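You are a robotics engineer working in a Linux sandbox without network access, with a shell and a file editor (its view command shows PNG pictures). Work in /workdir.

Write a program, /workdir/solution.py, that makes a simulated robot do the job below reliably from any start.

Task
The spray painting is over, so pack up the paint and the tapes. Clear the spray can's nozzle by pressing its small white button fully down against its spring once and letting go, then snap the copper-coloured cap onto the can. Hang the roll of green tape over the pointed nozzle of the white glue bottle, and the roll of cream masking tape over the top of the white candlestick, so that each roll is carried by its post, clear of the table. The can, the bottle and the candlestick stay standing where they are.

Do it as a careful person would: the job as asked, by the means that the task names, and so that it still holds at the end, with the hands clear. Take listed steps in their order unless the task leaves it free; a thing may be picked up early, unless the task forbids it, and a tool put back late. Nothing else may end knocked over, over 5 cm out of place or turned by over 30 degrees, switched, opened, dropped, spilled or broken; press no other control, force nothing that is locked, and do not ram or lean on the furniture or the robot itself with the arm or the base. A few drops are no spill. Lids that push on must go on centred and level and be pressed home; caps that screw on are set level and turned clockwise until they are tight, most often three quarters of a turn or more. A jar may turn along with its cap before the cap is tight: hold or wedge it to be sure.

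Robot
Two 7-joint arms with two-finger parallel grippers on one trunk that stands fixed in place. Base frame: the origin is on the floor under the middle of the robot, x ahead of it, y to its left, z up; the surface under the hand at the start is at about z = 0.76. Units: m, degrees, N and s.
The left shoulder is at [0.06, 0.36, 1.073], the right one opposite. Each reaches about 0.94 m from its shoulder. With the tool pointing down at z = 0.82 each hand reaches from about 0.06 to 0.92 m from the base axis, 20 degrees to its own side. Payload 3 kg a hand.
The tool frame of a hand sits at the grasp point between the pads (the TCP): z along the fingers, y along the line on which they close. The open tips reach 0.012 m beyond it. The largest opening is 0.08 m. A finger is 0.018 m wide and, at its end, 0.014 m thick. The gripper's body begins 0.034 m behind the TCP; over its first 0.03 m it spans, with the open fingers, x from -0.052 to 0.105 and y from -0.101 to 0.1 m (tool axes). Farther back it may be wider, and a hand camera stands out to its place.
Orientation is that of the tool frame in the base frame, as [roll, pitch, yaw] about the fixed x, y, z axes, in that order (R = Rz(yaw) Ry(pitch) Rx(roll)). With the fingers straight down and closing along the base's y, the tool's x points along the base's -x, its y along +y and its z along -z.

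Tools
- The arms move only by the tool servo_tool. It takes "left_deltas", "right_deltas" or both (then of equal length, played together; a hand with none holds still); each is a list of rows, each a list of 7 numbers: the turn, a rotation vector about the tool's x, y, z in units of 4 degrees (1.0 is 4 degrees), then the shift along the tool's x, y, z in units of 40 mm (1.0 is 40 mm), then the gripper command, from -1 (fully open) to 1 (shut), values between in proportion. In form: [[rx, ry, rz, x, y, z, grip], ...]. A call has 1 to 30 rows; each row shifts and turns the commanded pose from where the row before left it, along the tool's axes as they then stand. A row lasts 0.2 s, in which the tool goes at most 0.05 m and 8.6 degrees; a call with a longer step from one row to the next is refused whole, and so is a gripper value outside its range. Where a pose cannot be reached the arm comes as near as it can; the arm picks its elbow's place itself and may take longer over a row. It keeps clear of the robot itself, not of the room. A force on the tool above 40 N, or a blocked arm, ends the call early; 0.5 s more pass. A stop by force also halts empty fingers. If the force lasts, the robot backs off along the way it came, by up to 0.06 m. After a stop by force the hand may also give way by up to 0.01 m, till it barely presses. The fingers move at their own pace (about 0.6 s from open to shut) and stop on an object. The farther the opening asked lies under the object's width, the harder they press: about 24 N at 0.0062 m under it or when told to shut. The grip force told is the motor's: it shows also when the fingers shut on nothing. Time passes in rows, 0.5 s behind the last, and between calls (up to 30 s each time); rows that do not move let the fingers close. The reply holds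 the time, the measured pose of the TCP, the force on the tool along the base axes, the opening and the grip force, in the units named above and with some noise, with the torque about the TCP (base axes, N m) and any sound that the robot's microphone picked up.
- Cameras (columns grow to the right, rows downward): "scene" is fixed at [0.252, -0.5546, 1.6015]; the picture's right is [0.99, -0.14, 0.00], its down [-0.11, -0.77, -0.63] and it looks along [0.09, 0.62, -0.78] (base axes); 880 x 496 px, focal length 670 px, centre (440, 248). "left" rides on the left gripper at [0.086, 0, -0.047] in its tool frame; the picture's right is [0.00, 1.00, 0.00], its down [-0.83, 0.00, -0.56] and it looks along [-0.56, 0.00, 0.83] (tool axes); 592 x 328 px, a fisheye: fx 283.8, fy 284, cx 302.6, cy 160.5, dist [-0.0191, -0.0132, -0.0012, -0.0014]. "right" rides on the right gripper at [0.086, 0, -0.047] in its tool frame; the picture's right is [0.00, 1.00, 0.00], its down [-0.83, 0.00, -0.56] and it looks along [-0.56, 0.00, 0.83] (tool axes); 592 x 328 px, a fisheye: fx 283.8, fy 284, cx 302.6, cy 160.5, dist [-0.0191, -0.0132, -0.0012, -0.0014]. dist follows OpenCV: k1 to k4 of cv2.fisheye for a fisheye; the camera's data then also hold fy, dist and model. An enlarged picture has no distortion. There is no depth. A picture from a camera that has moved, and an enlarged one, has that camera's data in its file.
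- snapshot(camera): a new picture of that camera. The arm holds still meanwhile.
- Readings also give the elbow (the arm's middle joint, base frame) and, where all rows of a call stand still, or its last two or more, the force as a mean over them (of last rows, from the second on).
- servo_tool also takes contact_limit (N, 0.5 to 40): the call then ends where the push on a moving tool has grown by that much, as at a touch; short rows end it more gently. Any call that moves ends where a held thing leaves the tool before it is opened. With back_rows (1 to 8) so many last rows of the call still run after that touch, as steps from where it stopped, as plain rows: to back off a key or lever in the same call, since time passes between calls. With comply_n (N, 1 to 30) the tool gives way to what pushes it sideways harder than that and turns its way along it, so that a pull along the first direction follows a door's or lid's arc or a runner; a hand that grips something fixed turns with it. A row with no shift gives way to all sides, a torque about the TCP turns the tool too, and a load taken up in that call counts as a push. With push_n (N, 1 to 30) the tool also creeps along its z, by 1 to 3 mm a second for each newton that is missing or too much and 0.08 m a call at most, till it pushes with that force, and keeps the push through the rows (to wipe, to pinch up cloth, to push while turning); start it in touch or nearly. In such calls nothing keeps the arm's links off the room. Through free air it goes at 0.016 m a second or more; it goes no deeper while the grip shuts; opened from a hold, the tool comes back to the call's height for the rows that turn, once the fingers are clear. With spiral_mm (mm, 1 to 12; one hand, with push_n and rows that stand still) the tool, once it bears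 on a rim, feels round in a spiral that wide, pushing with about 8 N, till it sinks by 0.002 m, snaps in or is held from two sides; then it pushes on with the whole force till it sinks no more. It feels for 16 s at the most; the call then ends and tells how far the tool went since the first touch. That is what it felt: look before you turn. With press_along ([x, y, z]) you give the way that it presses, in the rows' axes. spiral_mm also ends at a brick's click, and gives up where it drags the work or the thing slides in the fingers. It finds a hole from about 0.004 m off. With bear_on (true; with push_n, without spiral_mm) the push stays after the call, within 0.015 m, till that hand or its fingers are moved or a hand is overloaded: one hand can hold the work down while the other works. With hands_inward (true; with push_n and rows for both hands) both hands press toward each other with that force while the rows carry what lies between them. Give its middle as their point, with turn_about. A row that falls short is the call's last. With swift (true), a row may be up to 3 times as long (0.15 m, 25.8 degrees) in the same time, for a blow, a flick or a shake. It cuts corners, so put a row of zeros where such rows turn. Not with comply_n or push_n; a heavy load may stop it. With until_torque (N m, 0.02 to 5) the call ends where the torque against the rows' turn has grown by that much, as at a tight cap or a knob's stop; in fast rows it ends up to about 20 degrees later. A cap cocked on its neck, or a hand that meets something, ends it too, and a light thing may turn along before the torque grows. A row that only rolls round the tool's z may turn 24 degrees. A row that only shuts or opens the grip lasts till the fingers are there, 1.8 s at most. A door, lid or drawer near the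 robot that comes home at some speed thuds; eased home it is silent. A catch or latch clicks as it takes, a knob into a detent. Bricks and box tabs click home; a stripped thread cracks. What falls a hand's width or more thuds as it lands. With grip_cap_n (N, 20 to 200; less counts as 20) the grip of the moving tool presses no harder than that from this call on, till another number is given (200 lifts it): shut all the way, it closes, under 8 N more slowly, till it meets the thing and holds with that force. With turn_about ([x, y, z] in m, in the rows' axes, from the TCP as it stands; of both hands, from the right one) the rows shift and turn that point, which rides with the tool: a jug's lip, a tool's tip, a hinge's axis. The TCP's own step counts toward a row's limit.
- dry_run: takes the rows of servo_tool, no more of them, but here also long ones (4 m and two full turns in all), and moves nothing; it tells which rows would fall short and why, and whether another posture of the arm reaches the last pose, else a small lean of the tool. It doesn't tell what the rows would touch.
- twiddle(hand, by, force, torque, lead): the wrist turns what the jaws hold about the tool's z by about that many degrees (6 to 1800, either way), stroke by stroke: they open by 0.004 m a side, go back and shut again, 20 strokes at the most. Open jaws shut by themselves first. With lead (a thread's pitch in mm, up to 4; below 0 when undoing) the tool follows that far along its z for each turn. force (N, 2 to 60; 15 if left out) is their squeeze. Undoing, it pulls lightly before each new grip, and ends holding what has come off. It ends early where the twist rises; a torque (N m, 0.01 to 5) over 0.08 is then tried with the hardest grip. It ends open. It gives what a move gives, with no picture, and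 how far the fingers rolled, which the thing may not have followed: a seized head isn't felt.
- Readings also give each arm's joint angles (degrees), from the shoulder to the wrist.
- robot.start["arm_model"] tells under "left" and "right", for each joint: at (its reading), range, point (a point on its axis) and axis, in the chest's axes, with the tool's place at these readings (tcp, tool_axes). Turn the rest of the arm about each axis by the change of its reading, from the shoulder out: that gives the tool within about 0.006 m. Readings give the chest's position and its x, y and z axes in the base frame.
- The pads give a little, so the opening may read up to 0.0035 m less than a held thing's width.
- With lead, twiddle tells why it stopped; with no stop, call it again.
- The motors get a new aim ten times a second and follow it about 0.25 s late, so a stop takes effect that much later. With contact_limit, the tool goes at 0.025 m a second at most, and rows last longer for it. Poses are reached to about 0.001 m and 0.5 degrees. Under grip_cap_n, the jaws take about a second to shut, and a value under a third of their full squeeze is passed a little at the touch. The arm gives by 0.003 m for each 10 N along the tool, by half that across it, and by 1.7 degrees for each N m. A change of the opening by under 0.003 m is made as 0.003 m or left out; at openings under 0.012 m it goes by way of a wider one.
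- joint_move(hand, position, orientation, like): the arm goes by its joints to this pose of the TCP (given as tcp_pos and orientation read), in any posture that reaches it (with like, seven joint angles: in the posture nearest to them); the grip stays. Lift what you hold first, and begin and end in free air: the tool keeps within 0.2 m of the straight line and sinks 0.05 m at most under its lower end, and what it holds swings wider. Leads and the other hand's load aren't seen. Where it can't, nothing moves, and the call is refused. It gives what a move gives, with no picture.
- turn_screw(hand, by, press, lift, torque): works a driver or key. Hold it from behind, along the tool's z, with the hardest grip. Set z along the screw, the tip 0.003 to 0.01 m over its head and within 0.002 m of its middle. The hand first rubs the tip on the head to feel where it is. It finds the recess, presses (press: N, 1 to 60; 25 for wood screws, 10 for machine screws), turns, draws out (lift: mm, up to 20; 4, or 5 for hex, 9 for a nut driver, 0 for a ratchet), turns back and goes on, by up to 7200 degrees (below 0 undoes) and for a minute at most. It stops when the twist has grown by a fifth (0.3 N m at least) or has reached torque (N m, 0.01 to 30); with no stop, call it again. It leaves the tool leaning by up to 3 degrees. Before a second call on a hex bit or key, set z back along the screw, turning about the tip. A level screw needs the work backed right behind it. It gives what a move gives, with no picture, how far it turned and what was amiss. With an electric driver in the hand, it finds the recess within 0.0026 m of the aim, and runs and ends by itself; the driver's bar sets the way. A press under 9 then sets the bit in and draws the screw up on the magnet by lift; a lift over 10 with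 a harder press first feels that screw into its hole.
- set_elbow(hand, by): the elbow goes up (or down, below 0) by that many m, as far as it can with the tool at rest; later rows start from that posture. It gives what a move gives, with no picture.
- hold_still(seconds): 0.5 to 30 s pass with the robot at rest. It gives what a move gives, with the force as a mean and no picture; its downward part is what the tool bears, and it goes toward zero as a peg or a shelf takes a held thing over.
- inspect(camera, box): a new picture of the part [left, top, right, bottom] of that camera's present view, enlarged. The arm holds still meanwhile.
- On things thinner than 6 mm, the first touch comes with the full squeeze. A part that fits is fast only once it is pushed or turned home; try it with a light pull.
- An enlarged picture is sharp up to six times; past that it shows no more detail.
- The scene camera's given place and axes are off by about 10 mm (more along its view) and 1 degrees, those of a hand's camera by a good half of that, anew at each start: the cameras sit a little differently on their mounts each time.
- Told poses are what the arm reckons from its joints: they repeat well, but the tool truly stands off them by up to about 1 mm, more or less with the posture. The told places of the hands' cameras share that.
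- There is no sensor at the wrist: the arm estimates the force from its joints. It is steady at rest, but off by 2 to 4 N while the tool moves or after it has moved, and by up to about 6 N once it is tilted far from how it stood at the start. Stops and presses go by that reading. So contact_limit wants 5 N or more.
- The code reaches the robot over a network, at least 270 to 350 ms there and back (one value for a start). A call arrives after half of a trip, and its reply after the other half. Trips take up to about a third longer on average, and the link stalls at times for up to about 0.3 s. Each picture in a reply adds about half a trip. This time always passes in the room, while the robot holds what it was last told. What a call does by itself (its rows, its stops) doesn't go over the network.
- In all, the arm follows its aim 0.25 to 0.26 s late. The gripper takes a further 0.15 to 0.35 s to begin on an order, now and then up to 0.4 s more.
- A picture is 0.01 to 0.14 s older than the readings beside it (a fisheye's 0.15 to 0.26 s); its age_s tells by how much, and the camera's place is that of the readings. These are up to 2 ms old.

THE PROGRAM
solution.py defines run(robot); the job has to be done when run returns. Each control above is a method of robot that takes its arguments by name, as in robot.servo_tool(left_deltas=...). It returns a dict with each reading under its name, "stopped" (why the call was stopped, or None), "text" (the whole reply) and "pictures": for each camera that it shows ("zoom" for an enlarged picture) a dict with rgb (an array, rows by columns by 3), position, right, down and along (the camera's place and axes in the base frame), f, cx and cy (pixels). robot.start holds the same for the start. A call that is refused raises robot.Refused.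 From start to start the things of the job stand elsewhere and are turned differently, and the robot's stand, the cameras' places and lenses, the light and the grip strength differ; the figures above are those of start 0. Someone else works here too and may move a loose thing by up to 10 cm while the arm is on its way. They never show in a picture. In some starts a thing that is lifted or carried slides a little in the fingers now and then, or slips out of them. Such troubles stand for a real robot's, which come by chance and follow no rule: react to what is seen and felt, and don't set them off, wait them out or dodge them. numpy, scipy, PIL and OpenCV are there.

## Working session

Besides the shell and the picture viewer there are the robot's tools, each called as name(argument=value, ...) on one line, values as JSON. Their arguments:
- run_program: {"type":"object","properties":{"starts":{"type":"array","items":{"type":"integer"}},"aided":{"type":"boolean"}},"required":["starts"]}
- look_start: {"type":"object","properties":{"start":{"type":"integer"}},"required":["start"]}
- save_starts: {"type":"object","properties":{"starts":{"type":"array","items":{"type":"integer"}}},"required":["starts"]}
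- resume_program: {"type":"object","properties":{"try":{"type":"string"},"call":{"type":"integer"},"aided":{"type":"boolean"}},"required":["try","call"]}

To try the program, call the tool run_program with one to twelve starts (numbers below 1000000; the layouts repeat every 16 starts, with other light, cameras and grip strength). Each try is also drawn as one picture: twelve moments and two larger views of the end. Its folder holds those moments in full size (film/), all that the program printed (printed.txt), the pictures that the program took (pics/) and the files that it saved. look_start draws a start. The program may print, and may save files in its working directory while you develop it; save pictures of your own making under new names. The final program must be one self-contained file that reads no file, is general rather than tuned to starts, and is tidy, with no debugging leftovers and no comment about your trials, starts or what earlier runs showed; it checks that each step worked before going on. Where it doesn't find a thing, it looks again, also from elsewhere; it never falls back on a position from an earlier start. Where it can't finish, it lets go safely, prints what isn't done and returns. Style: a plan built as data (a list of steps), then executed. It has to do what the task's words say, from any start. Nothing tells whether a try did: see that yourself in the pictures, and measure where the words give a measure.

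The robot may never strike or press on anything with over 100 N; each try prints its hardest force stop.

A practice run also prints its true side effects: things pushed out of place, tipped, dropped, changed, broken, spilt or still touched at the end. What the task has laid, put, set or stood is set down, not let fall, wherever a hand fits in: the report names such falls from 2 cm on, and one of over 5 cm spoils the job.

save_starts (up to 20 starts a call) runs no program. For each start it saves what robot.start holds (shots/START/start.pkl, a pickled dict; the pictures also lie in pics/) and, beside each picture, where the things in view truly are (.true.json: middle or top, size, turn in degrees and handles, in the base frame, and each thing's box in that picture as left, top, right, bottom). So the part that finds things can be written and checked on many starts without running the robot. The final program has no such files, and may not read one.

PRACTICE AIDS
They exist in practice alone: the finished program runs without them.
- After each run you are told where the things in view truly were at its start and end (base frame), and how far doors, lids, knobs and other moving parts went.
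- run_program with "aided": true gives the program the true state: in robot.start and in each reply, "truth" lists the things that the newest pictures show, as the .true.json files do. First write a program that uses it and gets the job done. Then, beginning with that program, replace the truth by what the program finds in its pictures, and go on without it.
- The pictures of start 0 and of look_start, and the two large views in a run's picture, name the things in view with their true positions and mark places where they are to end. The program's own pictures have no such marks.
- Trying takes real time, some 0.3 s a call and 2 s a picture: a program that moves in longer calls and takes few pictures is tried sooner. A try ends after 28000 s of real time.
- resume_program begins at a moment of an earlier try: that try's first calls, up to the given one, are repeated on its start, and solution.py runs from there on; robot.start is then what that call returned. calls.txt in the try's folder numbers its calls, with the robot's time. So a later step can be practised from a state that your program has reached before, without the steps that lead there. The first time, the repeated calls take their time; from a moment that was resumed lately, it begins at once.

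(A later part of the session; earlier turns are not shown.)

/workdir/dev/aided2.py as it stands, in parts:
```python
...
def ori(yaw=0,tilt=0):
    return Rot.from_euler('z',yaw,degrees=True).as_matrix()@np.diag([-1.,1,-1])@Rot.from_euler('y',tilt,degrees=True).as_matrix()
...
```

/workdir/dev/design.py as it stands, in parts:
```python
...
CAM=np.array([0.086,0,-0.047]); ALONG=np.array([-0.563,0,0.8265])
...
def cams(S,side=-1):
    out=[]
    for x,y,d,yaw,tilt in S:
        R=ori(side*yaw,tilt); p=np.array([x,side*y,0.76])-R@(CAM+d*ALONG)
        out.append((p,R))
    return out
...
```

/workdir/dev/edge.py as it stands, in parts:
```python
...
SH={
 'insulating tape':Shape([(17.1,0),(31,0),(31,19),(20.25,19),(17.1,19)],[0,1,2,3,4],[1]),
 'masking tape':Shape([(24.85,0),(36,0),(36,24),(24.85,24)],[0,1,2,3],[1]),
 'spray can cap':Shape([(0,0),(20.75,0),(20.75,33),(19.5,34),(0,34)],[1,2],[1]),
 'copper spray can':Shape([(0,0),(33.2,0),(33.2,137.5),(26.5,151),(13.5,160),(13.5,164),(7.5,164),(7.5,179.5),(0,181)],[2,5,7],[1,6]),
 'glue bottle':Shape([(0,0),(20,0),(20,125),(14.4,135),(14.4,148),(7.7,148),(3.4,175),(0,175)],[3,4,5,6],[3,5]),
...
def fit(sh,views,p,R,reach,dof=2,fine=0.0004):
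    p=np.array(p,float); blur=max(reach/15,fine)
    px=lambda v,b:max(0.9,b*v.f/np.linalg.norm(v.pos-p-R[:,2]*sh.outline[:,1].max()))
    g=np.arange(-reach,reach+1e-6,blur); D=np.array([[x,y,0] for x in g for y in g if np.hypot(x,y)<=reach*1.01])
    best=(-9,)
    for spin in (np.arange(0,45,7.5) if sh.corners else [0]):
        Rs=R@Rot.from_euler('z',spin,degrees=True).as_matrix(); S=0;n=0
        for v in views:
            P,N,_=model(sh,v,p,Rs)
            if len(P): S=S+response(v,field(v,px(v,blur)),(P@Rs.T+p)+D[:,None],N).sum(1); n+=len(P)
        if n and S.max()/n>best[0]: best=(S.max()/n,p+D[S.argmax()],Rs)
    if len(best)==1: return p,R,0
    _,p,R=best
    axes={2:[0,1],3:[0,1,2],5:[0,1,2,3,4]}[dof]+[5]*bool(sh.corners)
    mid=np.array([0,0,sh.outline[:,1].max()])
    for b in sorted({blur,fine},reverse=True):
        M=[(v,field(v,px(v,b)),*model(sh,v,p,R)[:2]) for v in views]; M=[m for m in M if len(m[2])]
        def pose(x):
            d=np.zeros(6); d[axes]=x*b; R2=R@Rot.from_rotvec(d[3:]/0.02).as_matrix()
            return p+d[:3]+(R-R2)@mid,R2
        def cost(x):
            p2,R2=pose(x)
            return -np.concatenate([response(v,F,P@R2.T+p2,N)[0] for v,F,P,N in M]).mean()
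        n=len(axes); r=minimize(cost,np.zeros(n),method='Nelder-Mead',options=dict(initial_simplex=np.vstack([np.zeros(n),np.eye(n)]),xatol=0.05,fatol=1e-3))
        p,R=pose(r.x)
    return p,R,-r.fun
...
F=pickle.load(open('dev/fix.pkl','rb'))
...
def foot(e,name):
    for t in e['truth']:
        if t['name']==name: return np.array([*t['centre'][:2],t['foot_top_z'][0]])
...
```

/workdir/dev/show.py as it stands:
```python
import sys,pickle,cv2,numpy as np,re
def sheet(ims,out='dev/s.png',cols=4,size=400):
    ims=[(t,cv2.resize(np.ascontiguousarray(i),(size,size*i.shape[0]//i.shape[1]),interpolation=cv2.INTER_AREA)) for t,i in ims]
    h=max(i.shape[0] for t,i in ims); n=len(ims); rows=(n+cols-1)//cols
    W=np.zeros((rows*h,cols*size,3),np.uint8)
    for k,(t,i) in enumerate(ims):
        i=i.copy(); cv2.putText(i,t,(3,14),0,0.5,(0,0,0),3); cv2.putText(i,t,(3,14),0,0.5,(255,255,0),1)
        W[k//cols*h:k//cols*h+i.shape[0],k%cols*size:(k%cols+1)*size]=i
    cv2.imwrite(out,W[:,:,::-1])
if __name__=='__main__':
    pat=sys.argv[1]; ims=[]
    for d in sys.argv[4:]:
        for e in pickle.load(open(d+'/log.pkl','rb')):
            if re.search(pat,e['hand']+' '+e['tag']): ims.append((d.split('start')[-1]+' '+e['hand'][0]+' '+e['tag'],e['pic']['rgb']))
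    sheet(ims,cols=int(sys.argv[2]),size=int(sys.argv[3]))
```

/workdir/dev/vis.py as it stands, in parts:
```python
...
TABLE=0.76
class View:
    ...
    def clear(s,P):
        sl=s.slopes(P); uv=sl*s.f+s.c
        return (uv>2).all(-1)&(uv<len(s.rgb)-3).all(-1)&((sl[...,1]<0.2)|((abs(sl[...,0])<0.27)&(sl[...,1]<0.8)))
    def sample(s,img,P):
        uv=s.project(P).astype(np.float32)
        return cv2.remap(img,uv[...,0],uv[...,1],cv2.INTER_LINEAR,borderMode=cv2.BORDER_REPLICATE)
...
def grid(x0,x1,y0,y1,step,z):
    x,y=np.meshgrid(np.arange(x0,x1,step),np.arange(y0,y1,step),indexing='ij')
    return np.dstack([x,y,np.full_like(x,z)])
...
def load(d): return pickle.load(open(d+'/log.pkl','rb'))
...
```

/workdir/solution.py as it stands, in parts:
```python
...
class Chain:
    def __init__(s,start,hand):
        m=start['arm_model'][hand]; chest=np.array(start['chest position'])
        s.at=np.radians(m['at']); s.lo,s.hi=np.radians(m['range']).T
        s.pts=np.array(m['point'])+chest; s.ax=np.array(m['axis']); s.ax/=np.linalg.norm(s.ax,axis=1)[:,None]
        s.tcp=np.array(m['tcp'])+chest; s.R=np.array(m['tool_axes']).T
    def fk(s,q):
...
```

```bash
cd /workdir; cat > dev/coarse.py <<'EOF'
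import sys; sys.path.insert(0,'dev')
from edge import *
from scipy.ndimage import maximum_filter
np.set_printoptions(precision=2,suppress=True,linewidth=170)
COL={'green':((-.2,-.5,.3),(.7,.2,.2)),'cream':((.1,-.01,.16),(.4,.05,.07)),'copper':((-.35,.16,.02),(.45,.08,.07)),'white':((.27,-.1,-.1),(.22,.055,.07)),'steel':((-.35,-.07,-.05),(.3,.05,.08))}
PROBES={'insulating tape':[('green',26,19,1),('green',44,10,-.7),('green',6,12,-.3)],
 'masking tape':[('cream',31,24,1),('cream',50,12,-.7),('cream',10,15,-.3)],
 'spray can cap':[('copper',4,20,.5),('copper',13,22,.5),('copper',38,17,-.7)],
 'copper spray can':[('white',4,172,.5),('steel',23,153,.5),('white',23,153,-.3)],
 'glue bottle':[('white',2,165,.3),('white',9,143,.4),('white',12,110,.3),('white',30,165,-.4)],
 'white candlestick':[('white',16,106,.5),('white',32,15,.5),('white',60,5,-.4)]}
def tone(v):
    G=grid(0.32,0.62,-0.35,0.35,0.005,TABLE); ok=v.clear(G)
    L=np.log(cv2.GaussianBlur(v.rgb,(0,0),1).astype(np.float32)+8)
    d=L-np.median(v.sample(L,G)[ok],axis=0)
    T=np.dstack([d[...,1],d[...,0]-d[...,1],d[...,1]-d[...,2]])
    v.col={k:np.exp(-(((T-c)/w)**2).sum(2)).astype(np.float32) for k,(c,w) in COL.items()}
def propose(name,views,n=4):
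    st=0.003; S=0
    for c,r,z,w in PROBES[name]:
        G=grid(0.12,0.85,-0.55,0.55,st,TABLE+z/1000)
        k=np.arange(-22,23)*st; K=np.exp(-((np.hypot(k,k[:,None])-r/1000)/0.003)**2); K/=K.sum()
        ok=[v.clear(G) for v in views]
        A=sum(v.sample(v.col[c],G)*o for v,o in zip(views,ok))/np.maximum(sum(o*1. for o in ok),2)
        S=S+w*cv2.filter2D(A,-1,K)
    pk=np.argwhere(S==maximum_filter(S,11)); pk=sorted(pk,key=lambda i:-S[tuple(i)])[:n]
    return [(np.array([*G[tuple(i)][:2],TABLE]),S[tuple(i)]) for i in pk]
if __name__=='__main__':
  out={}
  for d in sorted(glob.glob('runs/00[67]_*')):
    L=load(d)
    for h in('right','left'):
        es=[e for e in L if e['hand']==h and e['tag'].startswith('survey')]
        vs=[View(e['pic'],F[d,h]) for e in es]
        for v in vs: tone(v)
        for name in SH:
            if h=='left' and name not in('masking tape','white candlestick'): continue
            ts=[foot(e,name) for e in es if foot(e,name) is not None]
            if not ts: print('no truth',d,name); continue
            good=[0,0,99];bad=[0,0]
            for p,c in propose(name,vs):
                q,R,s=fit(SH[name],[v for v in vs if v.clear(p+[0,0,SH[name].outline[:,1].max()])],p,np.eye(3),0.012,2,0.0008)
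                er=np.linalg.norm((q-ts[0])[:2])
                if er<0.015: good=[c,s,er*1000]
                elif c*s>bad[0]*bad[1]: bad=[c,s]
            out.setdefault(name,[]).append(good+bad)
  for k,a in out.items(): print(k); print(np.array(a).T)
EOF
time python3 dev/coarse.py; python3 dev/show.py 'x|drop' 6 320 runs/008_start10 runs/008_start12
```

```text
insulating tape
[[0.76 0.65 0.77 0.71 0.8  0.75 0.79 0.76 0.83 0.84 0.7  0.76 0.7  0.67]
 [0.61 0.52 0.59 0.59 0.52 0.64 0.55 0.6  0.59 0.62 0.58 0.54 0.57 0.55]
 [1.55 1.63 0.8  1.65 1.83 1.29 2.18 1.61 0.41 1.22 1.12 1.07 1.45 1.97]
 [0.11 0.1  0.12 0.13 0.11 0.15 0.12 0.19 0.1  0.1  0.14 0.1  0.15 0.14]
 [0.04 0.17 0.05 0.12 0.03 0.12 0.06 0.09 0.05 0.04 0.15 0.05 0.16 0.13]]
masking tape
[[0.74 0.67 0.87 0.75 0.86 0.82 0.82 0.62 0.78 0.82 0.86 0.69 0.79 0.69 0.77 0.74 0.78 0.71 0.88 0.7  0.8  0.8  0.78 0.68 0.66 0.67 0.79 0.74]
 [0.7  0.69 0.63 0.61 0.68 0.7  0.74 0.64 0.62 0.63 0.73 0.67 0.63 0.69 0.72 0.65 0.71 0.63 0.71 0.7  0.72 0.7  0.6  0.69 0.69 0.68 0.68 0.7 ]
 [1.31 1.05 1.54 0.22 1.55 0.66 3.01 1.76 1.36 0.61 1.78 1.35 1.53 0.59 2.62 1.21 0.5  0.17 0.36 0.69 1.5  0.73 1.55 1.07 1.5  1.02 2.06 0.69]
 [0.11 0.09 0.11 0.09 0.1  0.1  0.1  0.08 0.1  0.1  0.1  0.1  0.1  0.09 0.1  0.11 0.1  0.09 0.12 0.08 0.1  0.08 0.1  0.08 0.09 0.09 0.1  0.11]
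 [0.06 0.13 0.08 0.08 0.06 0.06 0.1  0.05 0.06 0.08 0.09 0.07 0.09 0.07 0.07 0.06 0.07 0.06 0.05 0.1  0.09 0.08 0.08 0.08 0.05 0.07 0.09 0.06]]
spray can cap
[[0.56 0.67 0.58 0.63 0.73 0.62 0.73 0.79 0.62 0.64 0.83 0.69 0.84 0.83]
 [0.41 0.36 0.36 0.37 0.35 0.41 0.32 0.46 0.36 0.43 0.39 0.33 0.43 0.41]
 [1.47 2.16 1.2  1.52 1.53 1.59 1.46 2.27 1.08 0.76 1.66 1.08 1.27 1.84]
 [0.17 0.2  0.16 0.14 0.12 0.15 0.13 0.17 0.14 0.08 0.19 0.15 0.13 0.18]
 [0.1  0.09 0.2  0.11 0.09 0.12 0.15 0.11 0.14 0.32 0.09 0.14 0.17 0.11]]
copper spray can
[[0.43 0.51 0.55 0.5  0.5  0.48 0.49 0.53 0.51 0.53 0.59 0.41 0.5  0.44]
 [0.54 0.48 0.52 0.54 0.55 0.54 0.49 0.57 0.51 0.54 0.51 0.44 0.55 0.53]
 [1.49 1.88 1.13 1.78 1.58 1.76 1.91 1.97 0.43 1.16 0.68 1.2  1.44 1.39]
 [0.29 0.29 0.32 0.29 0.23 0.33 0.31 0.27 0.3  0.3  0.25 0.   0.28 0.28]
 [0.11 0.09 0.11 0.14 0.04 0.09 0.11 0.16 0.07 0.08 0.06 0.   0.09 0.06]]
glue bottle
[[ 0.    0.69  0.    0.75  0.    0.71  0.65  0.68  0.63  0.    0.    0.    0.61  0.  ]
 [ 0.    0.43  0.    0.53  0.    0.54  0.44  0.43  0.49  0.    0.    0.    0.42  0.  ]
 [99.    1.98 99.    1.26 99.    2.28  1.95  2.61  0.31 99.   99.   99.    0.88 99.  ]
 [ 0.49  0.31  0.66  0.39  0.4   0.33  0.34  0.37  0.44  0.4   0.47  0.38  0.38  0.29]
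 [ 0.12  0.12  0.11  0.13  0.2   0.12  0.1   0.13  0.12  0.15  0.13  0.13  0.13  0.11]]
white candlestick
[[0.54 0.57 0.74 0.64 0.62 0.6  0.72 0.55 0.75 0.6  0.68 0.57 0.58 0.55 0.66 0.59 0.7  0.59 0.68 0.56 0.67 0.63 0.53 0.55 0.66 0.56 0.58 0.65]
 [0.6  0.57 0.52 0.6  0.55 0.59 0.62 0.53 0.51 0.51 0.62 0.58 0.51 0.62 0.59 0.59 0.54 0.58 0.58 0.57 0.58 0.58 0.47 0.52 0.59 0.55 0.6  0.6 ]
 [2.6  0.63 1.8  1.3  3.52 2.82 3.39 0.57 0.37 0.32 2.15 0.51 0.67 0.44 3.94 0.95 2.41 2.04 1.14 0.73 3.39 1.63 2.66 2.48 2.87 1.32 1.45 0.69]
 [0.29 0.3  0.46 0.37 0.42 0.28 0.51 0.33 0.24 0.22 0.44 0.2  0.39 0.22 0.52 0.34 0.44 0.21 0.31 0.28 0.31 0.21 0.25 0.24 0.37 0.21 0.4  0.25]
 [0.08 0.12 0.12 0.14 0.11 0.09 0.14 0.16 0.1  0.05 0.07 0.1  0.12 0.12 0.13 0.15 0.13 0.05 0.07 0.08 0.1  0.11 0.08 0.12 0.08 0.08 0.06 0.09]]
real	0m46.494s
user	0m46.706s
sys	0m1.048s
```

View /workdir/dev/s.png

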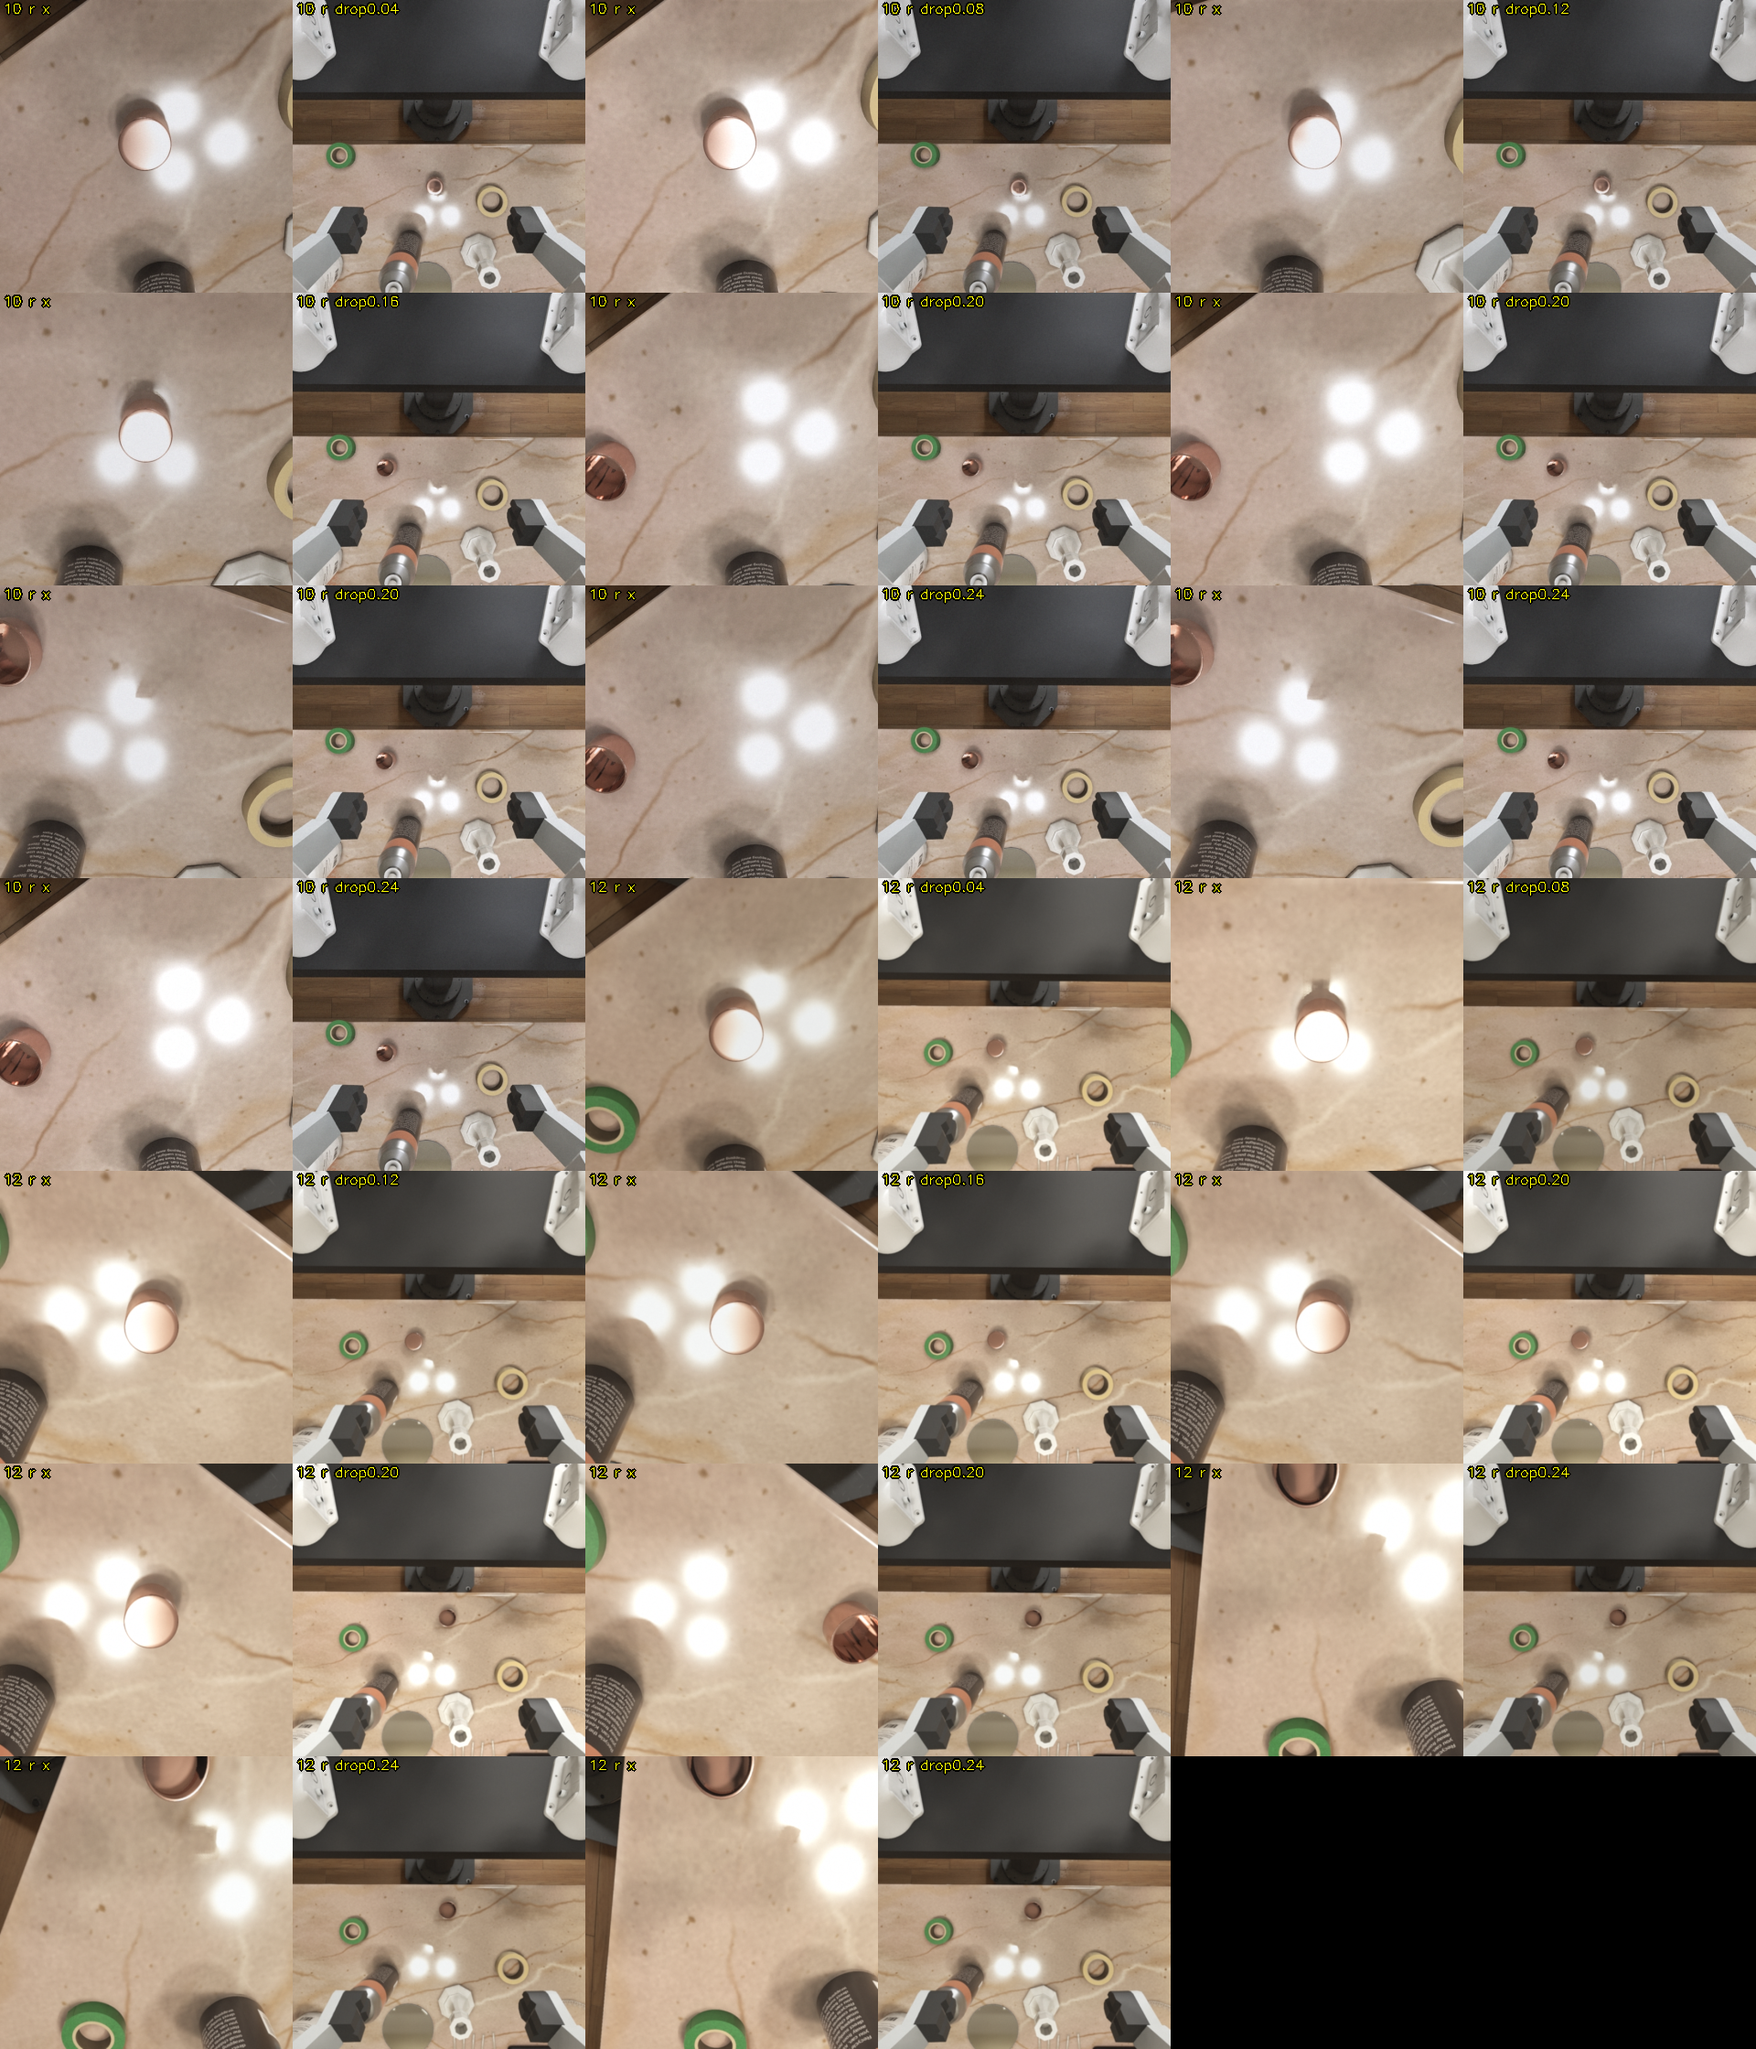

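```bash
cd /workdir; grep -h -E "push|near|thread|LOST|left the tool|open" runs/007_start2/dbg.txt runs/007_start13/dbg.txt | cut -c1-260 | head -40; python3 - <<'EOF'
import pickle
st=pickle.load(open('/workdir/shots/0/start.pkl','rb'))
print(list(st.keys())); print({k:(v if k!='rgb' else v.shape) for k,v in st['pictures']['right'].items()}); print(st['arm_model']['right']['range'])
EOF
python3 - <<'EOF'
import re
s=open('/workdir/dev/design.py').read()
s=s[:s.index('S=[(')]
s=s.replace("R=ori(side*yaw,tilt); p=np.array([x,side*y,0.76])-R@(CAM+d*ALONG)","R=ori(side*yaw,tilt); p=np.array([x,side*y,d])")
s+="S=[(.42,.26,1.17,0,22),(.62,.28,1.15,0,30),(.55,.02,1.16,-15,26),(.42,-.14,1.13,35,14),(.45,.13,1.03,50,34),(.60,.20,1.17,70,44),(.50,.31,1.15,105,36)]\nanalyse(S)\n"
open('/workdir/dev/design.py','w').write(s)
EOF
python3 dev/design.py
```

```text
31.2 right push at [ 0.487  -0.0531  0.9533] err [0.  0.9 2.3] 0.1 F [-0.9, 0.2, 6.9] w 0.0 27.5  [] 
32.9 right push at [ 0.4875 -0.0532  0.9517] err [0.5 1.1 6.7] 0.25 F [-2.6, -0.5, 16.0] w 0.0 28.0  ['heard: click'] 
34.1 right push at [ 0.4878 -0.0526  0.9503] err [1.2 1.9 9.1] 0.33 F [-4.4, -0.8, 20.5] w 0.0 27.7  [] 
35.4 right push at [ 0.4869 -0.0533  0.9503] err [ 0.8  1.8 11.5] 0.46 F [-4.6, -1.0, 25.4] w 0.0 27.8  [] 
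36.4 right push at [ 0.4868 -0.0533  0.9503] err [ 0.6  2.  12.5] 0.55 F [-4.6, -1.2, 27.8] w 0.0 27.9  [] 
59.3 right near at [ 0.4877 -0.0528  0.9432] err [ 0.2  0.7 -0.9] 0.14 F [0.5, 1.4, 0.6] w 0.0422 35.9  [] 
61.0 right push at [ 0.4882 -0.0525  0.9413] err [0.7 1.  3.2] 0.2 F [-2.0, -1.5, 9.6] w 0.0422 36.6  [] 
62.4 right push at [ 0.4879 -0.0527  0.9402] err [0.8 1.  7.4] 0.2 F [-3.4, -1.7, 18.4] w 0.0422 36.0  ['heard: snap'] 
63.7 right push at [ 0.4878 -0.0527  0.9402] err [0.8 1.1 9.8] 0.22 F [-3.1, -2.5, 23.0] w 0.0422 35.7  [] 
64.7 right push at [ 0.4878 -0.0527  0.9402] err [ 0.9  1.2 10.8] 0.28 F [-3.2, -2.9, 25.0] w 0.0422 36.4  [] 
66.6 right open at [ 0.4879 -0.0528  0.9401] err [ 1.   1.1 10.7] 0.28 F [-0.7, 1.2, -0.8] w 0.0699 0.0  [] 
96.0 right thread J at [ 0.5299 -0.1896  0.9015] err [1.1 1.1 5.5] 0.32 F [0.6, -1.6, 1.8] w 0.0592 35.3 stopped in row 20 (right hand): the force on the tool changed by as mu [] [2.0, 13.6, 5.7, 131.5, 54.5, 57.3, 42.3]
98.0 right open at [ 0.5288 -0.1895  0.9017] err [-1.1  0.1  0.2] 0.1 F [0.5, -1.4, 1.4] w 0.0799 0.0  [] 
146.4 left thread J at [0.5267 0.0919 0.8067] err [ 0.7 -0.3  1.2] 0.5 F [-2.8, -1.2, 2.2] w 0.0688 35.6  [] [9.6, 32.0, 7.0, 123.0, 71.9, 55.8, 31.0]
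148.8 left open at [0.5267 0.0919 0.8067] err [ 0.7 -0.3  1.2] 0.5 F [-1.6, 0.1, -2.5] w 0.0799 0.1  [] 
32.6 right push at [ 0.434  -0.091   0.9533] err [0.  1.  2.3] 0.25 F [1.3, -2.1, 4.7] w 0.0 17.9  [] 
34.2 right push at [ 0.4336 -0.0912  0.9516] err [0.3 0.  4.3] 0.22 F [0.0, -2.9, 13.6] w 0.0 18.0  ['heard: click'] 
35.7 right push at [ 0.4338 -0.0912  0.9499] err [0.9 0.1 6.8] 0.32 F [0.3, -4.5, 18.8] w 0.0 17.8  [] 
36.9 right push at [ 0.4338 -0.0911  0.9499] err [1.5 0.3 9.3] 0.45 F [0.7, -6.0, 24.3] w 0.0 18.4  [] 
37.9 right push at [ 0.4337 -0.0912  0.9499] err [ 1.9  0.3 10.3] 0.54 F [1.0, -4.6, 25.7] w 0.0 18.3  [] 
55.2 right up at [ 0.3005 -0.0092  1.0196] err [ 0.5  0.8 -0.4] 0.14 F [0.5, -1.5, -1.0] w 0.031 0.1 stopped in row 7 (right hand): the held thing left the tool; the comma ['heard: thud'] 
LOST in carry
89.6 right thread J at [ 0.5326 -0.1699  0.8967] err [-0.2  0.1  0.7] 0.21 F [2.9, 1.1, 0.9] w 0.0608 23.5  [] [4.9, 14.9, 5.2, 130.4, 55.9, 56.1, 43.4]
91.9 right open at [ 0.5326 -0.1699  0.8967] err [-0.2  0.1  0.7] 0.22 F [1.0, 1.6, -3.0] w 0.0798 0.1  [] 
140.2 left thread J at [0.4843 0.1042 0.807 ] err [-0.4  0.8  1.5] 0.27 F [-1.8, 1.4, 2.2] w 0.0702 22.1 stopped in row 26 (left hand): the force on the tool changed by as muc [] [17.6, 27.3, -1.1, 130.9, 77.2, 57.8, 26.3]
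142.0 left open at [0.4843 0.1042 0.807 ] err [0. 0. 0.] 0.1 F [-1.5, 1.8, 1.7] w 0.08 0.1  [] 
['stopped', 'text', 't', 'left_tcp_pos', 'left_orientation', 'left_contact_force', 'left_moment', 'left_grip_width', 'left_gripper_force', 'left_joint angles', 'left_elbow', 'right_tcp_pos', 'right_orientation', 'right_contact_force', 'right_moment', 'right_grip_width', 'right_gripper_force', 'right_joint angles', 'right_elbow', 'chest position', 'chest axes', 'pictures', 'arm_model']
{'position': array([ 0.4086, -0.2233,  1.2524]), 'right': array([ 3.e-04,  1.e+00, -0.e+00]), 'down': array([ 8.264e-01, -2.000e-04,  5.630e-01]), 'along': array([ 5.630e-01, -3.000e-04, -8.265e-01]), 'f': 283.8, 'cx': 302.6, 'cy': 160.5, 'fy': 284.0, 'dist': array([-0.0191, -0.0132, -0.0012, -0.0014]), 'model': 'fisheye', 'age_s': 0.231, 'rgb': (328, 592, 3)}
[[-164.0, 164.0], [-99.0, 99.0], [-164.0, 164.0], [6.0, 174.0], [-164.0, 164.0], [-33.0, 179.0], [-209.0, 119.0]]
[0.32 0.19 0.81 0.02 0.03 0.03 0.7 ]
[0.28 0.19 0.26 0.02 0.03 0.03]
cover z 0.78
0.22 [2 2 2 2 5 5 6 7 7 7 7 4 3 3 2 1 0 0 0]
0.3 [2 3 3 3 6 7 7 7 7 7 7 5 5 4 3 2 2 0 0]
0.4 [3 4 4 4 5 7 7 7 7 7 7 6 5 5 4 3 2 2 1]
0.5 [3 3 4 4 6 6 6 6 7 7 7 6 5 4 3 3 3 2 1]
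0.6 [1 2 5 5 5 5 6 5 5 6 6 5 4 3 2 2 2 2 1]
0.7 [0 3 4 5 5 5 4 4 4 4 4 4 2 1 2 2 2 1 1]
cover z 0.92
0.22 [1 1 1 1 1 1 1 2 2 1 2 2 2 0 0 0 0 0 0]
0.3 [1 1 1 1 2 2 4 5 5 4 3 3 3 1 1 0 0 0 0]
0.4 [2 3 2 3 5 5 6 6 7 6 5 4 3 2 1 1 1 0 0]
0.5 [2 3 3 3 4 5 6 5 6 6 4 3 3 3 2 1 0 0 0]
0.6 [1 1 2 3 5 5 4 4 4 4 3 2 1 1 2 1 0 0 0]
0.7 [0 0 2 2 3 2 1 2 3 2 2 2 1 1 1 1 0 0 0]
[ 0.42 -0.26  1.17] 52 [  6. -19.   6. 122.   6.  99.  11.]
[ 0.62 -0.28  1.15] 52 [  4.  23.   3.  72.   3. 114.   8.]
[ 0.55 -0.02  1.16] 60 [ 22.  27.  14.  66.   3. 112.  21.]
[0.42 0.14 1.13] 36 [36. 11. 16. 97. 11. 74. 83.]
[ 0.45 -0.13  1.03] 36 [ 18.  -6.   0. 133.  34.  70.  52.]
[ 0.6  -0.2   1.17] 41 [ 10.   6.  -8. 101.  42.  90.  65.]
[ 0.5  -0.31  1.15] 33 [  4. -25.  -9. 138.  35.  65.  86.]
```

```bash
cd /workdir; grep -h -A3 "right open at \[ 0.4879" runs/007_start2/dbg.txt | cut -c1-200; grep -h -A3 "33.*up at\|38.*up at" runs/007_start2/dbg.txt | cut -c1-200 | head -5; grep -rh "stopped in" runs/00[2-6]*/printed.txt | cut -c1-420 | sort | uniq | awk 'length>250' | head -4; cat runs/007_start13/calls.txt | head -5; grep -rh "left the tool" runs/*/*.txt | cut -c1-400 | head -3
```

```text
66.6 right open at [ 0.4879 -0.0528  0.9401] err [ 1.   1.1 10.7] 0.28 F [-0.7, 1.2, -0.8] w 0.0699 0.0  [] 
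67.9 right  at [ 0.4876 -0.0542  1.0085] err [  0.1  -0.7 -11.5] 0.0 F [1.7, 1.5, -0.4] w 0.0799 0.0  [] 
    spray can cap [0.488, -0.053, 0.935] 0 [0.918, 0.952]
choose [ 9.7000e-01 -6.0000e+01  4.5000e+01  1.5843e+01  4.8000e-02] [ -5.  17.   4. 153.  51.  49.  11.]
133.2 left up at [0.4092 0.1088 1.0209] err [1.  0.3 0.9] 0.17 F [-1.7, -2.0, -1.1] w 0.0688 35.4  [] 
    masking tape [0.413, 0.102, 1.011] 3 [0.997, 1.026]
in hand [ 0.0038 -0.0068 -0.0099]
choose [ 1.    75.    55.    19.992  0.094] [ 11.  32.   6. 123.  72.  56.  31.]
151.8 left thread J at [0.4877 0.1189 0.8062] err [-0.4 -0.6 30.2] 0.21 F [-0.2, -1.9, -0.6] w 0.0707 23.9 stopped in row 6 (left hand): the force on the tool changed by as much as was asked; the commanded pose now lies on the row's line, as far along as the tool got ["stopped in row 6 (left hand): the force on the tool changed by as much as was asked; the commanded pose now lies on the row's line, as far along as th
28.4 right press at [ 0.4432 -0.0635  0.9533] err [ 1.2  1.5 22.3] 0.58 F [-1.2, 0.9, 6.7] w 0.0 18.7 stopped in row 22 (right hand): the force on the tool changed by as much as was asked; the commanded pose now lies on the row's line, as far along as the tool got ['heard: click', "stopped in row 22 (right hand): the force on the tool changed by as much as was asked; the commanded pose now lies on the row's line, as 
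56.2 right push at [ 0.4437 -0.0646  0.9402] err [ 1.5  0.3 20.5] 0.62 F [-0.8, -0.7, 3.0] w 0.042 24.6 stopped in row 20 (right hand): the force on the tool changed by as much as was asked; the commanded pose now lies on the row's line, as far along as the tool got ['heard: snap', "stopped in row 20 (right hand): the force on the tool changed by as much as was asked; the commanded pose now lies on the row's line, as
1 2.5 s servo_tool
2 4.7 s servo_tool
3 5.0 s inspect
4 7.1 s servo_tool
5 7.4 s inspect
89.4 right carry at [ 0.4431 -0.2754  1.0207] err [-174.4  141.9    0.7] 0.31 F [0.3, -1.5, 1.9] w 0.0 25.3 stopped in row 4 (right hand): the held thing left the tool; the comma ['heard: thud'] 
126.1 left up at [0.454  0.1794 0.9375] err [ -0.9   1.2 -82.5] 0.17 F [-0.1, 1.6, -3.0] w 0.0 24.7 stopped in row 5 (left hand): the held thing left the tool; the comman [] 
55.2 right up at [ 0.3005 -0.0092  1.0196] err [ 0.5  0.8 -0.4] 0.14 F [0.5, -1.5, -1.0] w 0.031 0.1 stopped in row 7 (right hand): the held thing left the tool; the comma ['heard: thud'] 
```

```bash
cd /workdir; cat > dev/main.py <<'EOF'
"""Pack up the paint and the tapes.

The job is the list PLAN near the end of this file. All things are found with the hand
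cameras: colour proposes places, and a model of the thing's edges confirms and measures them.
Each step is checked, and tried again from a fresh look if the check fails.
Lengths are in metres and angles in degrees, unless a table says otherwise.
"""
import itertools
from dataclasses import dataclass
from functools import cached_property
from typing import Callable

import cv2
import numpy as np
from scipy.ndimage import maximum_filter
from scipy.optimize import least_squares, minimize
from scipy.spatial.transform import Rotation

TABLE = 0.76
TRAVEL = 1.02               # a hand at this height passes over everything
HOVER = 0.02                # a carried thing keeps this far above its post
OPEN = 0.08
FINGERTIP = 0.012           # how far the fingers reach beyond the grasp point
TILT_RANGE = (-33, 56)      # beyond these tilts the hand's body meets the table
TOUCH = 6                   # newtons that count as a touch
ATTEMPTS = 8
UP = np.array([0.0, 0.0, 1.0])
FLAT = np.array([1.0, 1.0, 0.0])

# Places of the left hand as (x, y, z, yaw, tilt); the right hand uses their mirror images.
PARK = (0.45, 0.44, 1.16, 15, 15)
LOOKOUTS = [(0.42, 0.26, 1.17, 0, 22), (0.62, 0.28, 1.15, 0, 30), (0.55, 0.02, 1.16, -15, 26),
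            (0.42, -0.14, 1.13, 35, 14), (0.45, 0.13, 1.03, 50, 34), (0.60, 0.20, 1.17, 70, 44),
            (0.50, 0.31, 1.15, 105, 36)]


class Setback(Exception):
    """An attempt at a step went wrong; the step may be tried again."""


class OutOfRange(Setback):
    """The working arm does not see or does not reach a thing; the other arm may."""


# ---------------------------------------------------------------- geometry

@dataclass(frozen=True)
class Pose:
    p: np.ndarray
    R: np.ndarray

    def __matmul__(self, other):
        return Pose(self.carry(other.p), self.R @ other.R)

    def carry(self, points):
        return points @ self.R.T + self.p

    def local(self, points):
        return (points - self.p) @ self.R

    def inverse(self):
        return Pose(-self.p @ self.R, self.R.T)

    def shifted(self, by):
        return Pose(self.p + by, self.R)

    def turned(self, axes, angles):
        """The pose turned about its own axes."""
        return Pose(self.p, self.R @ turn(axes, angles))

    @property
    def axis(self):
        return self.R[:, 2]

    @property
    def lean(self):
        return np.degrees(np.arccos(np.clip(self.axis[2], -1, 1)))


def turn(axes, angles):
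    return Rotation.from_euler(axes, angles, degrees=True).as_matrix()


def upright(point):
    return Pose(np.asarray(point, float), np.eye(3))


def tool(aim):
    """The tool's pose for an aim (x, y, z, yaw, tilt). The jaws always close along a level line."""
    return Pose(np.array(aim[:3], float), turn("ZY", (aim[3], 180 + aim[4])))


def ahead(yaw):
    """The level direction in which the fingers of a tilted hand point."""
    return -turn("z", yaw)[:, 0]


def at_height(aim, z):
    return np.r_[aim[:2], z, aim[3:]]


def drawn_back(aim):
    return np.r_[aim[:3] - 0.06 * tool(aim).axis, aim[3:]]


def aims_between(start, end, step, turn_step):
    change = end - start
    count = int(np.ceil(max(np.linalg.norm(change[:3]) / step, np.linalg.norm(change[3:]) / turn_step, 1)))
    return [start + change * (i + 1) / count for i in range(count)]


def table_grid(step, z):
    x, y = np.meshgrid(np.arange(0.14, 0.84, step), np.arange(-0.52, 0.52, step), indexing="ij")
    return np.dstack([x, y, np.full_like(x, z)])


# ---------------------------------------------------------------- the things

# Colours relative to the table's: middle and spread of (log G, log R/G, log G/B).
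COLOURS = {"green": ((-0.20, -0.50, 0.30), (0.70, 0.20, 0.20)),
           "cream": ((0.10, -0.01, 0.16), (0.45, 0.05, 0.07)),
           "copper": ((-0.45, 0.17, 0.03), (0.60, 0.09, 0.08)),
           "white": ((0.27, -0.10, -0.10), (0.22, 0.055, 0.07)),
           "steel": ((-0.35, -0.07, -0.05), (0.30, 0.05, 0.08))}


@dataclass(eq=False)
class Thing:
    """A body of revolution. Its frame lies at half its height; its tables are in mm from its foot."""
    name: str
    outline: list       # (radius, height), up the outside and down the inside
    rims: list          # corners of the outline that show as edges
    walls: list         # sides of the outline that show against the background
    probes: list        # (colour, radius, height, weight) of circles that should have that colour
    bulk: list          # (radius, height) of cylinders that enclose it
    facets: int = 0     # 0 if it is round
    cupped: bool = False

    @cached_property
    def half(self):
        return max(z for _, z in self.outline) / 2000

    @cached_property
    def radius(self):
        return max(r for r, _ in self.outline) / 1000

    @cached_property
    def section(self):
        """The solid part of the outline as a mask with two cells to the mm."""
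        corners = np.round(2 * np.array(self.outline) + [0, 10]).astype(np.int32)
        return cv2.erode(cv2.fillPoly(np.zeros((400, 100), np.uint8), [corners], 1), np.ones((5, 5), np.uint8))

    def widening(self, angle):
        if not self.facets:
            return 1
        sector = np.pi / self.facets
        return 1 / np.cos((angle + sector) % (2 * sector) - sector)

    def point(self, radius, height, angle):
        r = radius * self.widening(angle) / 1000
        return np.stack(np.broadcast_arrays(r * np.cos(angle), r * np.sin(angle), height / 1000 - self.half), -1)

    def hides(self, points, eye):
        """Which of the points the thing hides from the eye, all given in the thing's frame."""
        rays = (eye - points) / np.linalg.norm(eye - points, axis=1, keepdims=True)
        x, y, z = np.moveaxis(points[:, None] + rays[:, None] * np.arange(0.001, 0.2, 0.002)[:, None], -1, 0)
        r = np.hypot(x, y) / self.widening(np.arctan2(y, x))
        return self.section[np.clip(2000 * (z + self.half) + 10.5, 0, 399).astype(int),
                            np.clip(2000 * r + 0.5, 0, 99).astype(int)].any(axis=1)

    def edges(self, eye):
        """Points on the edges that the eye sees, and for each a neighbour on the same edge."""
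        runs = []
        for radius, height in (self.outline[k] for k in self.rims):
            count = 8 * int(np.clip(radius * 0.4, 3, 8))
            angles = (np.arange(count) + 0.5) * 2 * np.pi / count
            runs.append([self.point(radius, height, angles + nudge) for nudge in (0, 0.01)])
        for (r0, z0), (r1, z1) in (self.outline[k:k + 2] for k in self.walls):
            count = int(np.clip((z1 - z0) / 2, 3, 16))
            shares = (np.arange(count) + 0.5) / count
            grazing = (r0 + (r1 - r0) * (1000 * (eye[2] + self.half) - z0) / (z1 - z0)) / (1000 * np.hypot(*eye[:2]) + 1e-6)
            for sign in (-1, 1) if abs(grazing) < 0.9 else ():
                angle = np.arctan2(eye[1], eye[0]) + sign * np.arccos(grazing)
                runs.append([self.point(r0 + (r1 - r0) * s, z0 + (z1 - z0) * s, angle) for s in (shares, shares + 0.01)])
        points, neighbours = np.concatenate(runs, axis=1)
        seen = ~self.hides(points, eye)
        return points[seen], neighbours[seen]

    def depth(self, lean):
        """How far it reaches below its middle at that lean."""
        return self.half * abs(np.cos(np.radians(lean))) + self.radius * np.sin(np.radians(lean))

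    def standing(self, spot):
        """Its possible poses when it stands on the table at that spot."""
        pose = upright(spot * FLAT + UP * (TABLE + self.half))
        return [pose.turned("z", spin) for spin in (np.arange(6) * 60 / self.facets if self.facets else [0])]

    def fallen(self, spot):
        """Poses that it may have at that spot after a fall: standing, leaning or on its side."""
        turns = [(0, 0)] + [(way, 22) for way in range(0, 360, 45)] + [(way, 90) for way in range(0, 180, 15)]
        return [Pose(spot * FLAT + UP * (TABLE + self.depth(lean)), turn("ZY", (way, lean))) for way, lean in turns]

    def cylinders(self, pose):
        """Upright cylinders (x, y, radius, top) that enclose it."""
        if 15 < pose.lean < 165:
            return [(*pose.p[:2], np.hypot(self.radius, self.half), pose.p[2] + self.depth(pose.lean))]
        return [(*pose.p[:2], r / 1000, pose.p[2] - self.half + z / 1000) for r, z in self.bulk]


CAN = Thing(
    "spray can", rims=[2, 5, 7], walls=[1, 6], bulk=[(34, 145), (27, 157), (14, 181)],
    outline=[(0, 0), (33.2, 0), (33.2, 137.5), (26.5, 151), (13.5, 160), (13.5, 164), (7.5, 164), (7.5, 179.5), (0, 181)],
    probes=[("white", 4, 172, 0.6), ("steel", 23, 153, 0.6), ("white", 23, 153, -0.4)])
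BOTTLE = Thing(
    "glue bottle", rims=[3, 4, 5, 6], walls=[3, 5], bulk=[(34, 118), (22, 132), (15, 148), (8, 175)],
    outline=[(0, 0), (20, 0), (20, 125), (14.4, 135), (14.4, 148), (7.7, 148), (3.4, 175), (0, 175)],
    probes=[("white", 2, 165, 0.3), ("white", 9, 143, 0.4), ("white", 12, 110, 0.3), ("white", 30, 165, -0.4)])
CANDLESTICK = Thing(
    "candlestick", rims=[2, 8, 9], walls=[], bulk=[(45, 14), (32, 28), (22, 106)], facets=8,
    outline=[(0, 0), (41, 0), (41, 10), (29, 22), (13, 35), (11, 60), (18, 79), (18, 100), (20.5, 106),
             (11.75, 106), (10.4, 87), (0, 87)],
    probes=[("white", 16, 106, 0.5), ("white", 32, 15, 0.5), ("white", 60, 5, -0.4)])
CAP = Thing(
    "copper cap", rims=[1, 2], walls=[1], bulk=[(21, 34)], cupped=True,
    outline=[(0, 0), (20.75, 0), (20.75, 33.2), (19.5, 34), (0, 34)],
    probes=[("copper", 4, 20, 0.5), ("copper", 13, 20, 0.5), ("copper", 40, 17, -0.7)])
GREEN_ROLL = Thing(
    "green tape", rims=[0, 1, 2, 3, 4], walls=[1], bulk=[(31, 19)],
    outline=[(17.1, 0), (31, 0), (31, 19), (20.25, 19), (17.1, 19)],
    probes=[("green", 10, 19, 0.35), ("green", 26, 19, 0.85), ("green", 50, 10, -0.6)])
CREAM_ROLL = Thing(
    "masking tape", rims=[0, 1, 2, 3], walls=[1], bulk=[(36, 24)],
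    outline=[(24.85, 0), (36, 0), (36, 24), (24.85, 24)],
    probes=[("cream", 10, 24, 0.35), ("cream", 31, 24, 0.85), ("cream", 56, 12, -0.6)])
POSTS = (CAN, BOTTLE, CANDLESTICK)
LOOSE = (CAP, GREEN_ROLL, CREAM_ROLL)


# ---------------------------------------------------------------- seeing

MIN_COLOUR = 0.2            # least colour match for a place to be worth a closer test
MIN_EDGES = 0.25            # least edge match for a thing to count as seen


def camera_pose(picture):
    axes = np.array([picture["right"], picture["down"], picture["along"]]).T
    return Pose(np.array(picture["position"]), Rotation.from_matrix(axes).as_matrix())


def in_field(points, loaded=False):
    """Which points, in a hand camera's frame, lie in its field and are not behind the hand or its load."""
    x, y = np.moveaxis(points[..., :2] / np.maximum(points[..., 2:], 1e-3), -1, 0)
    lower_limit = 0.02 if loaded else np.where(abs(x) < 0.27, 0.6, 0.2)
    return (abs(x) < 0.79) & (y > -0.85) & (y < lower_limit)


class View:
    """An enlarged picture from a hand camera, which is free of distortion."""

    def __init__(self, picture, mount_error, loaded):
        self.rgb, self.focal, self.loaded = picture["rgb"], picture["f"], loaded
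        self.centre = np.array([picture["cx"], picture["cy"]]) - 0.5
        self.told = camera_pose(picture)
        self.edge_fields = {}
        self.correct(mount_error)

    def correct(self, mount_error):
        self.camera = self.told @ Pose(mount_error[:3], Rotation.from_rotvec(mount_error[3:]).as_matrix())

    def slopes(self, points):
        local = self.camera.local(points)
        return local[..., :2] / np.maximum(local[..., 2:], 1e-3)

    def on_table(self, slopes):
        rays = np.c_[slopes, np.ones(len(slopes))] @ self.camera.R.T
        return self.camera.p + rays * (TABLE - self.camera.p[2]) / rays[:, 2:]

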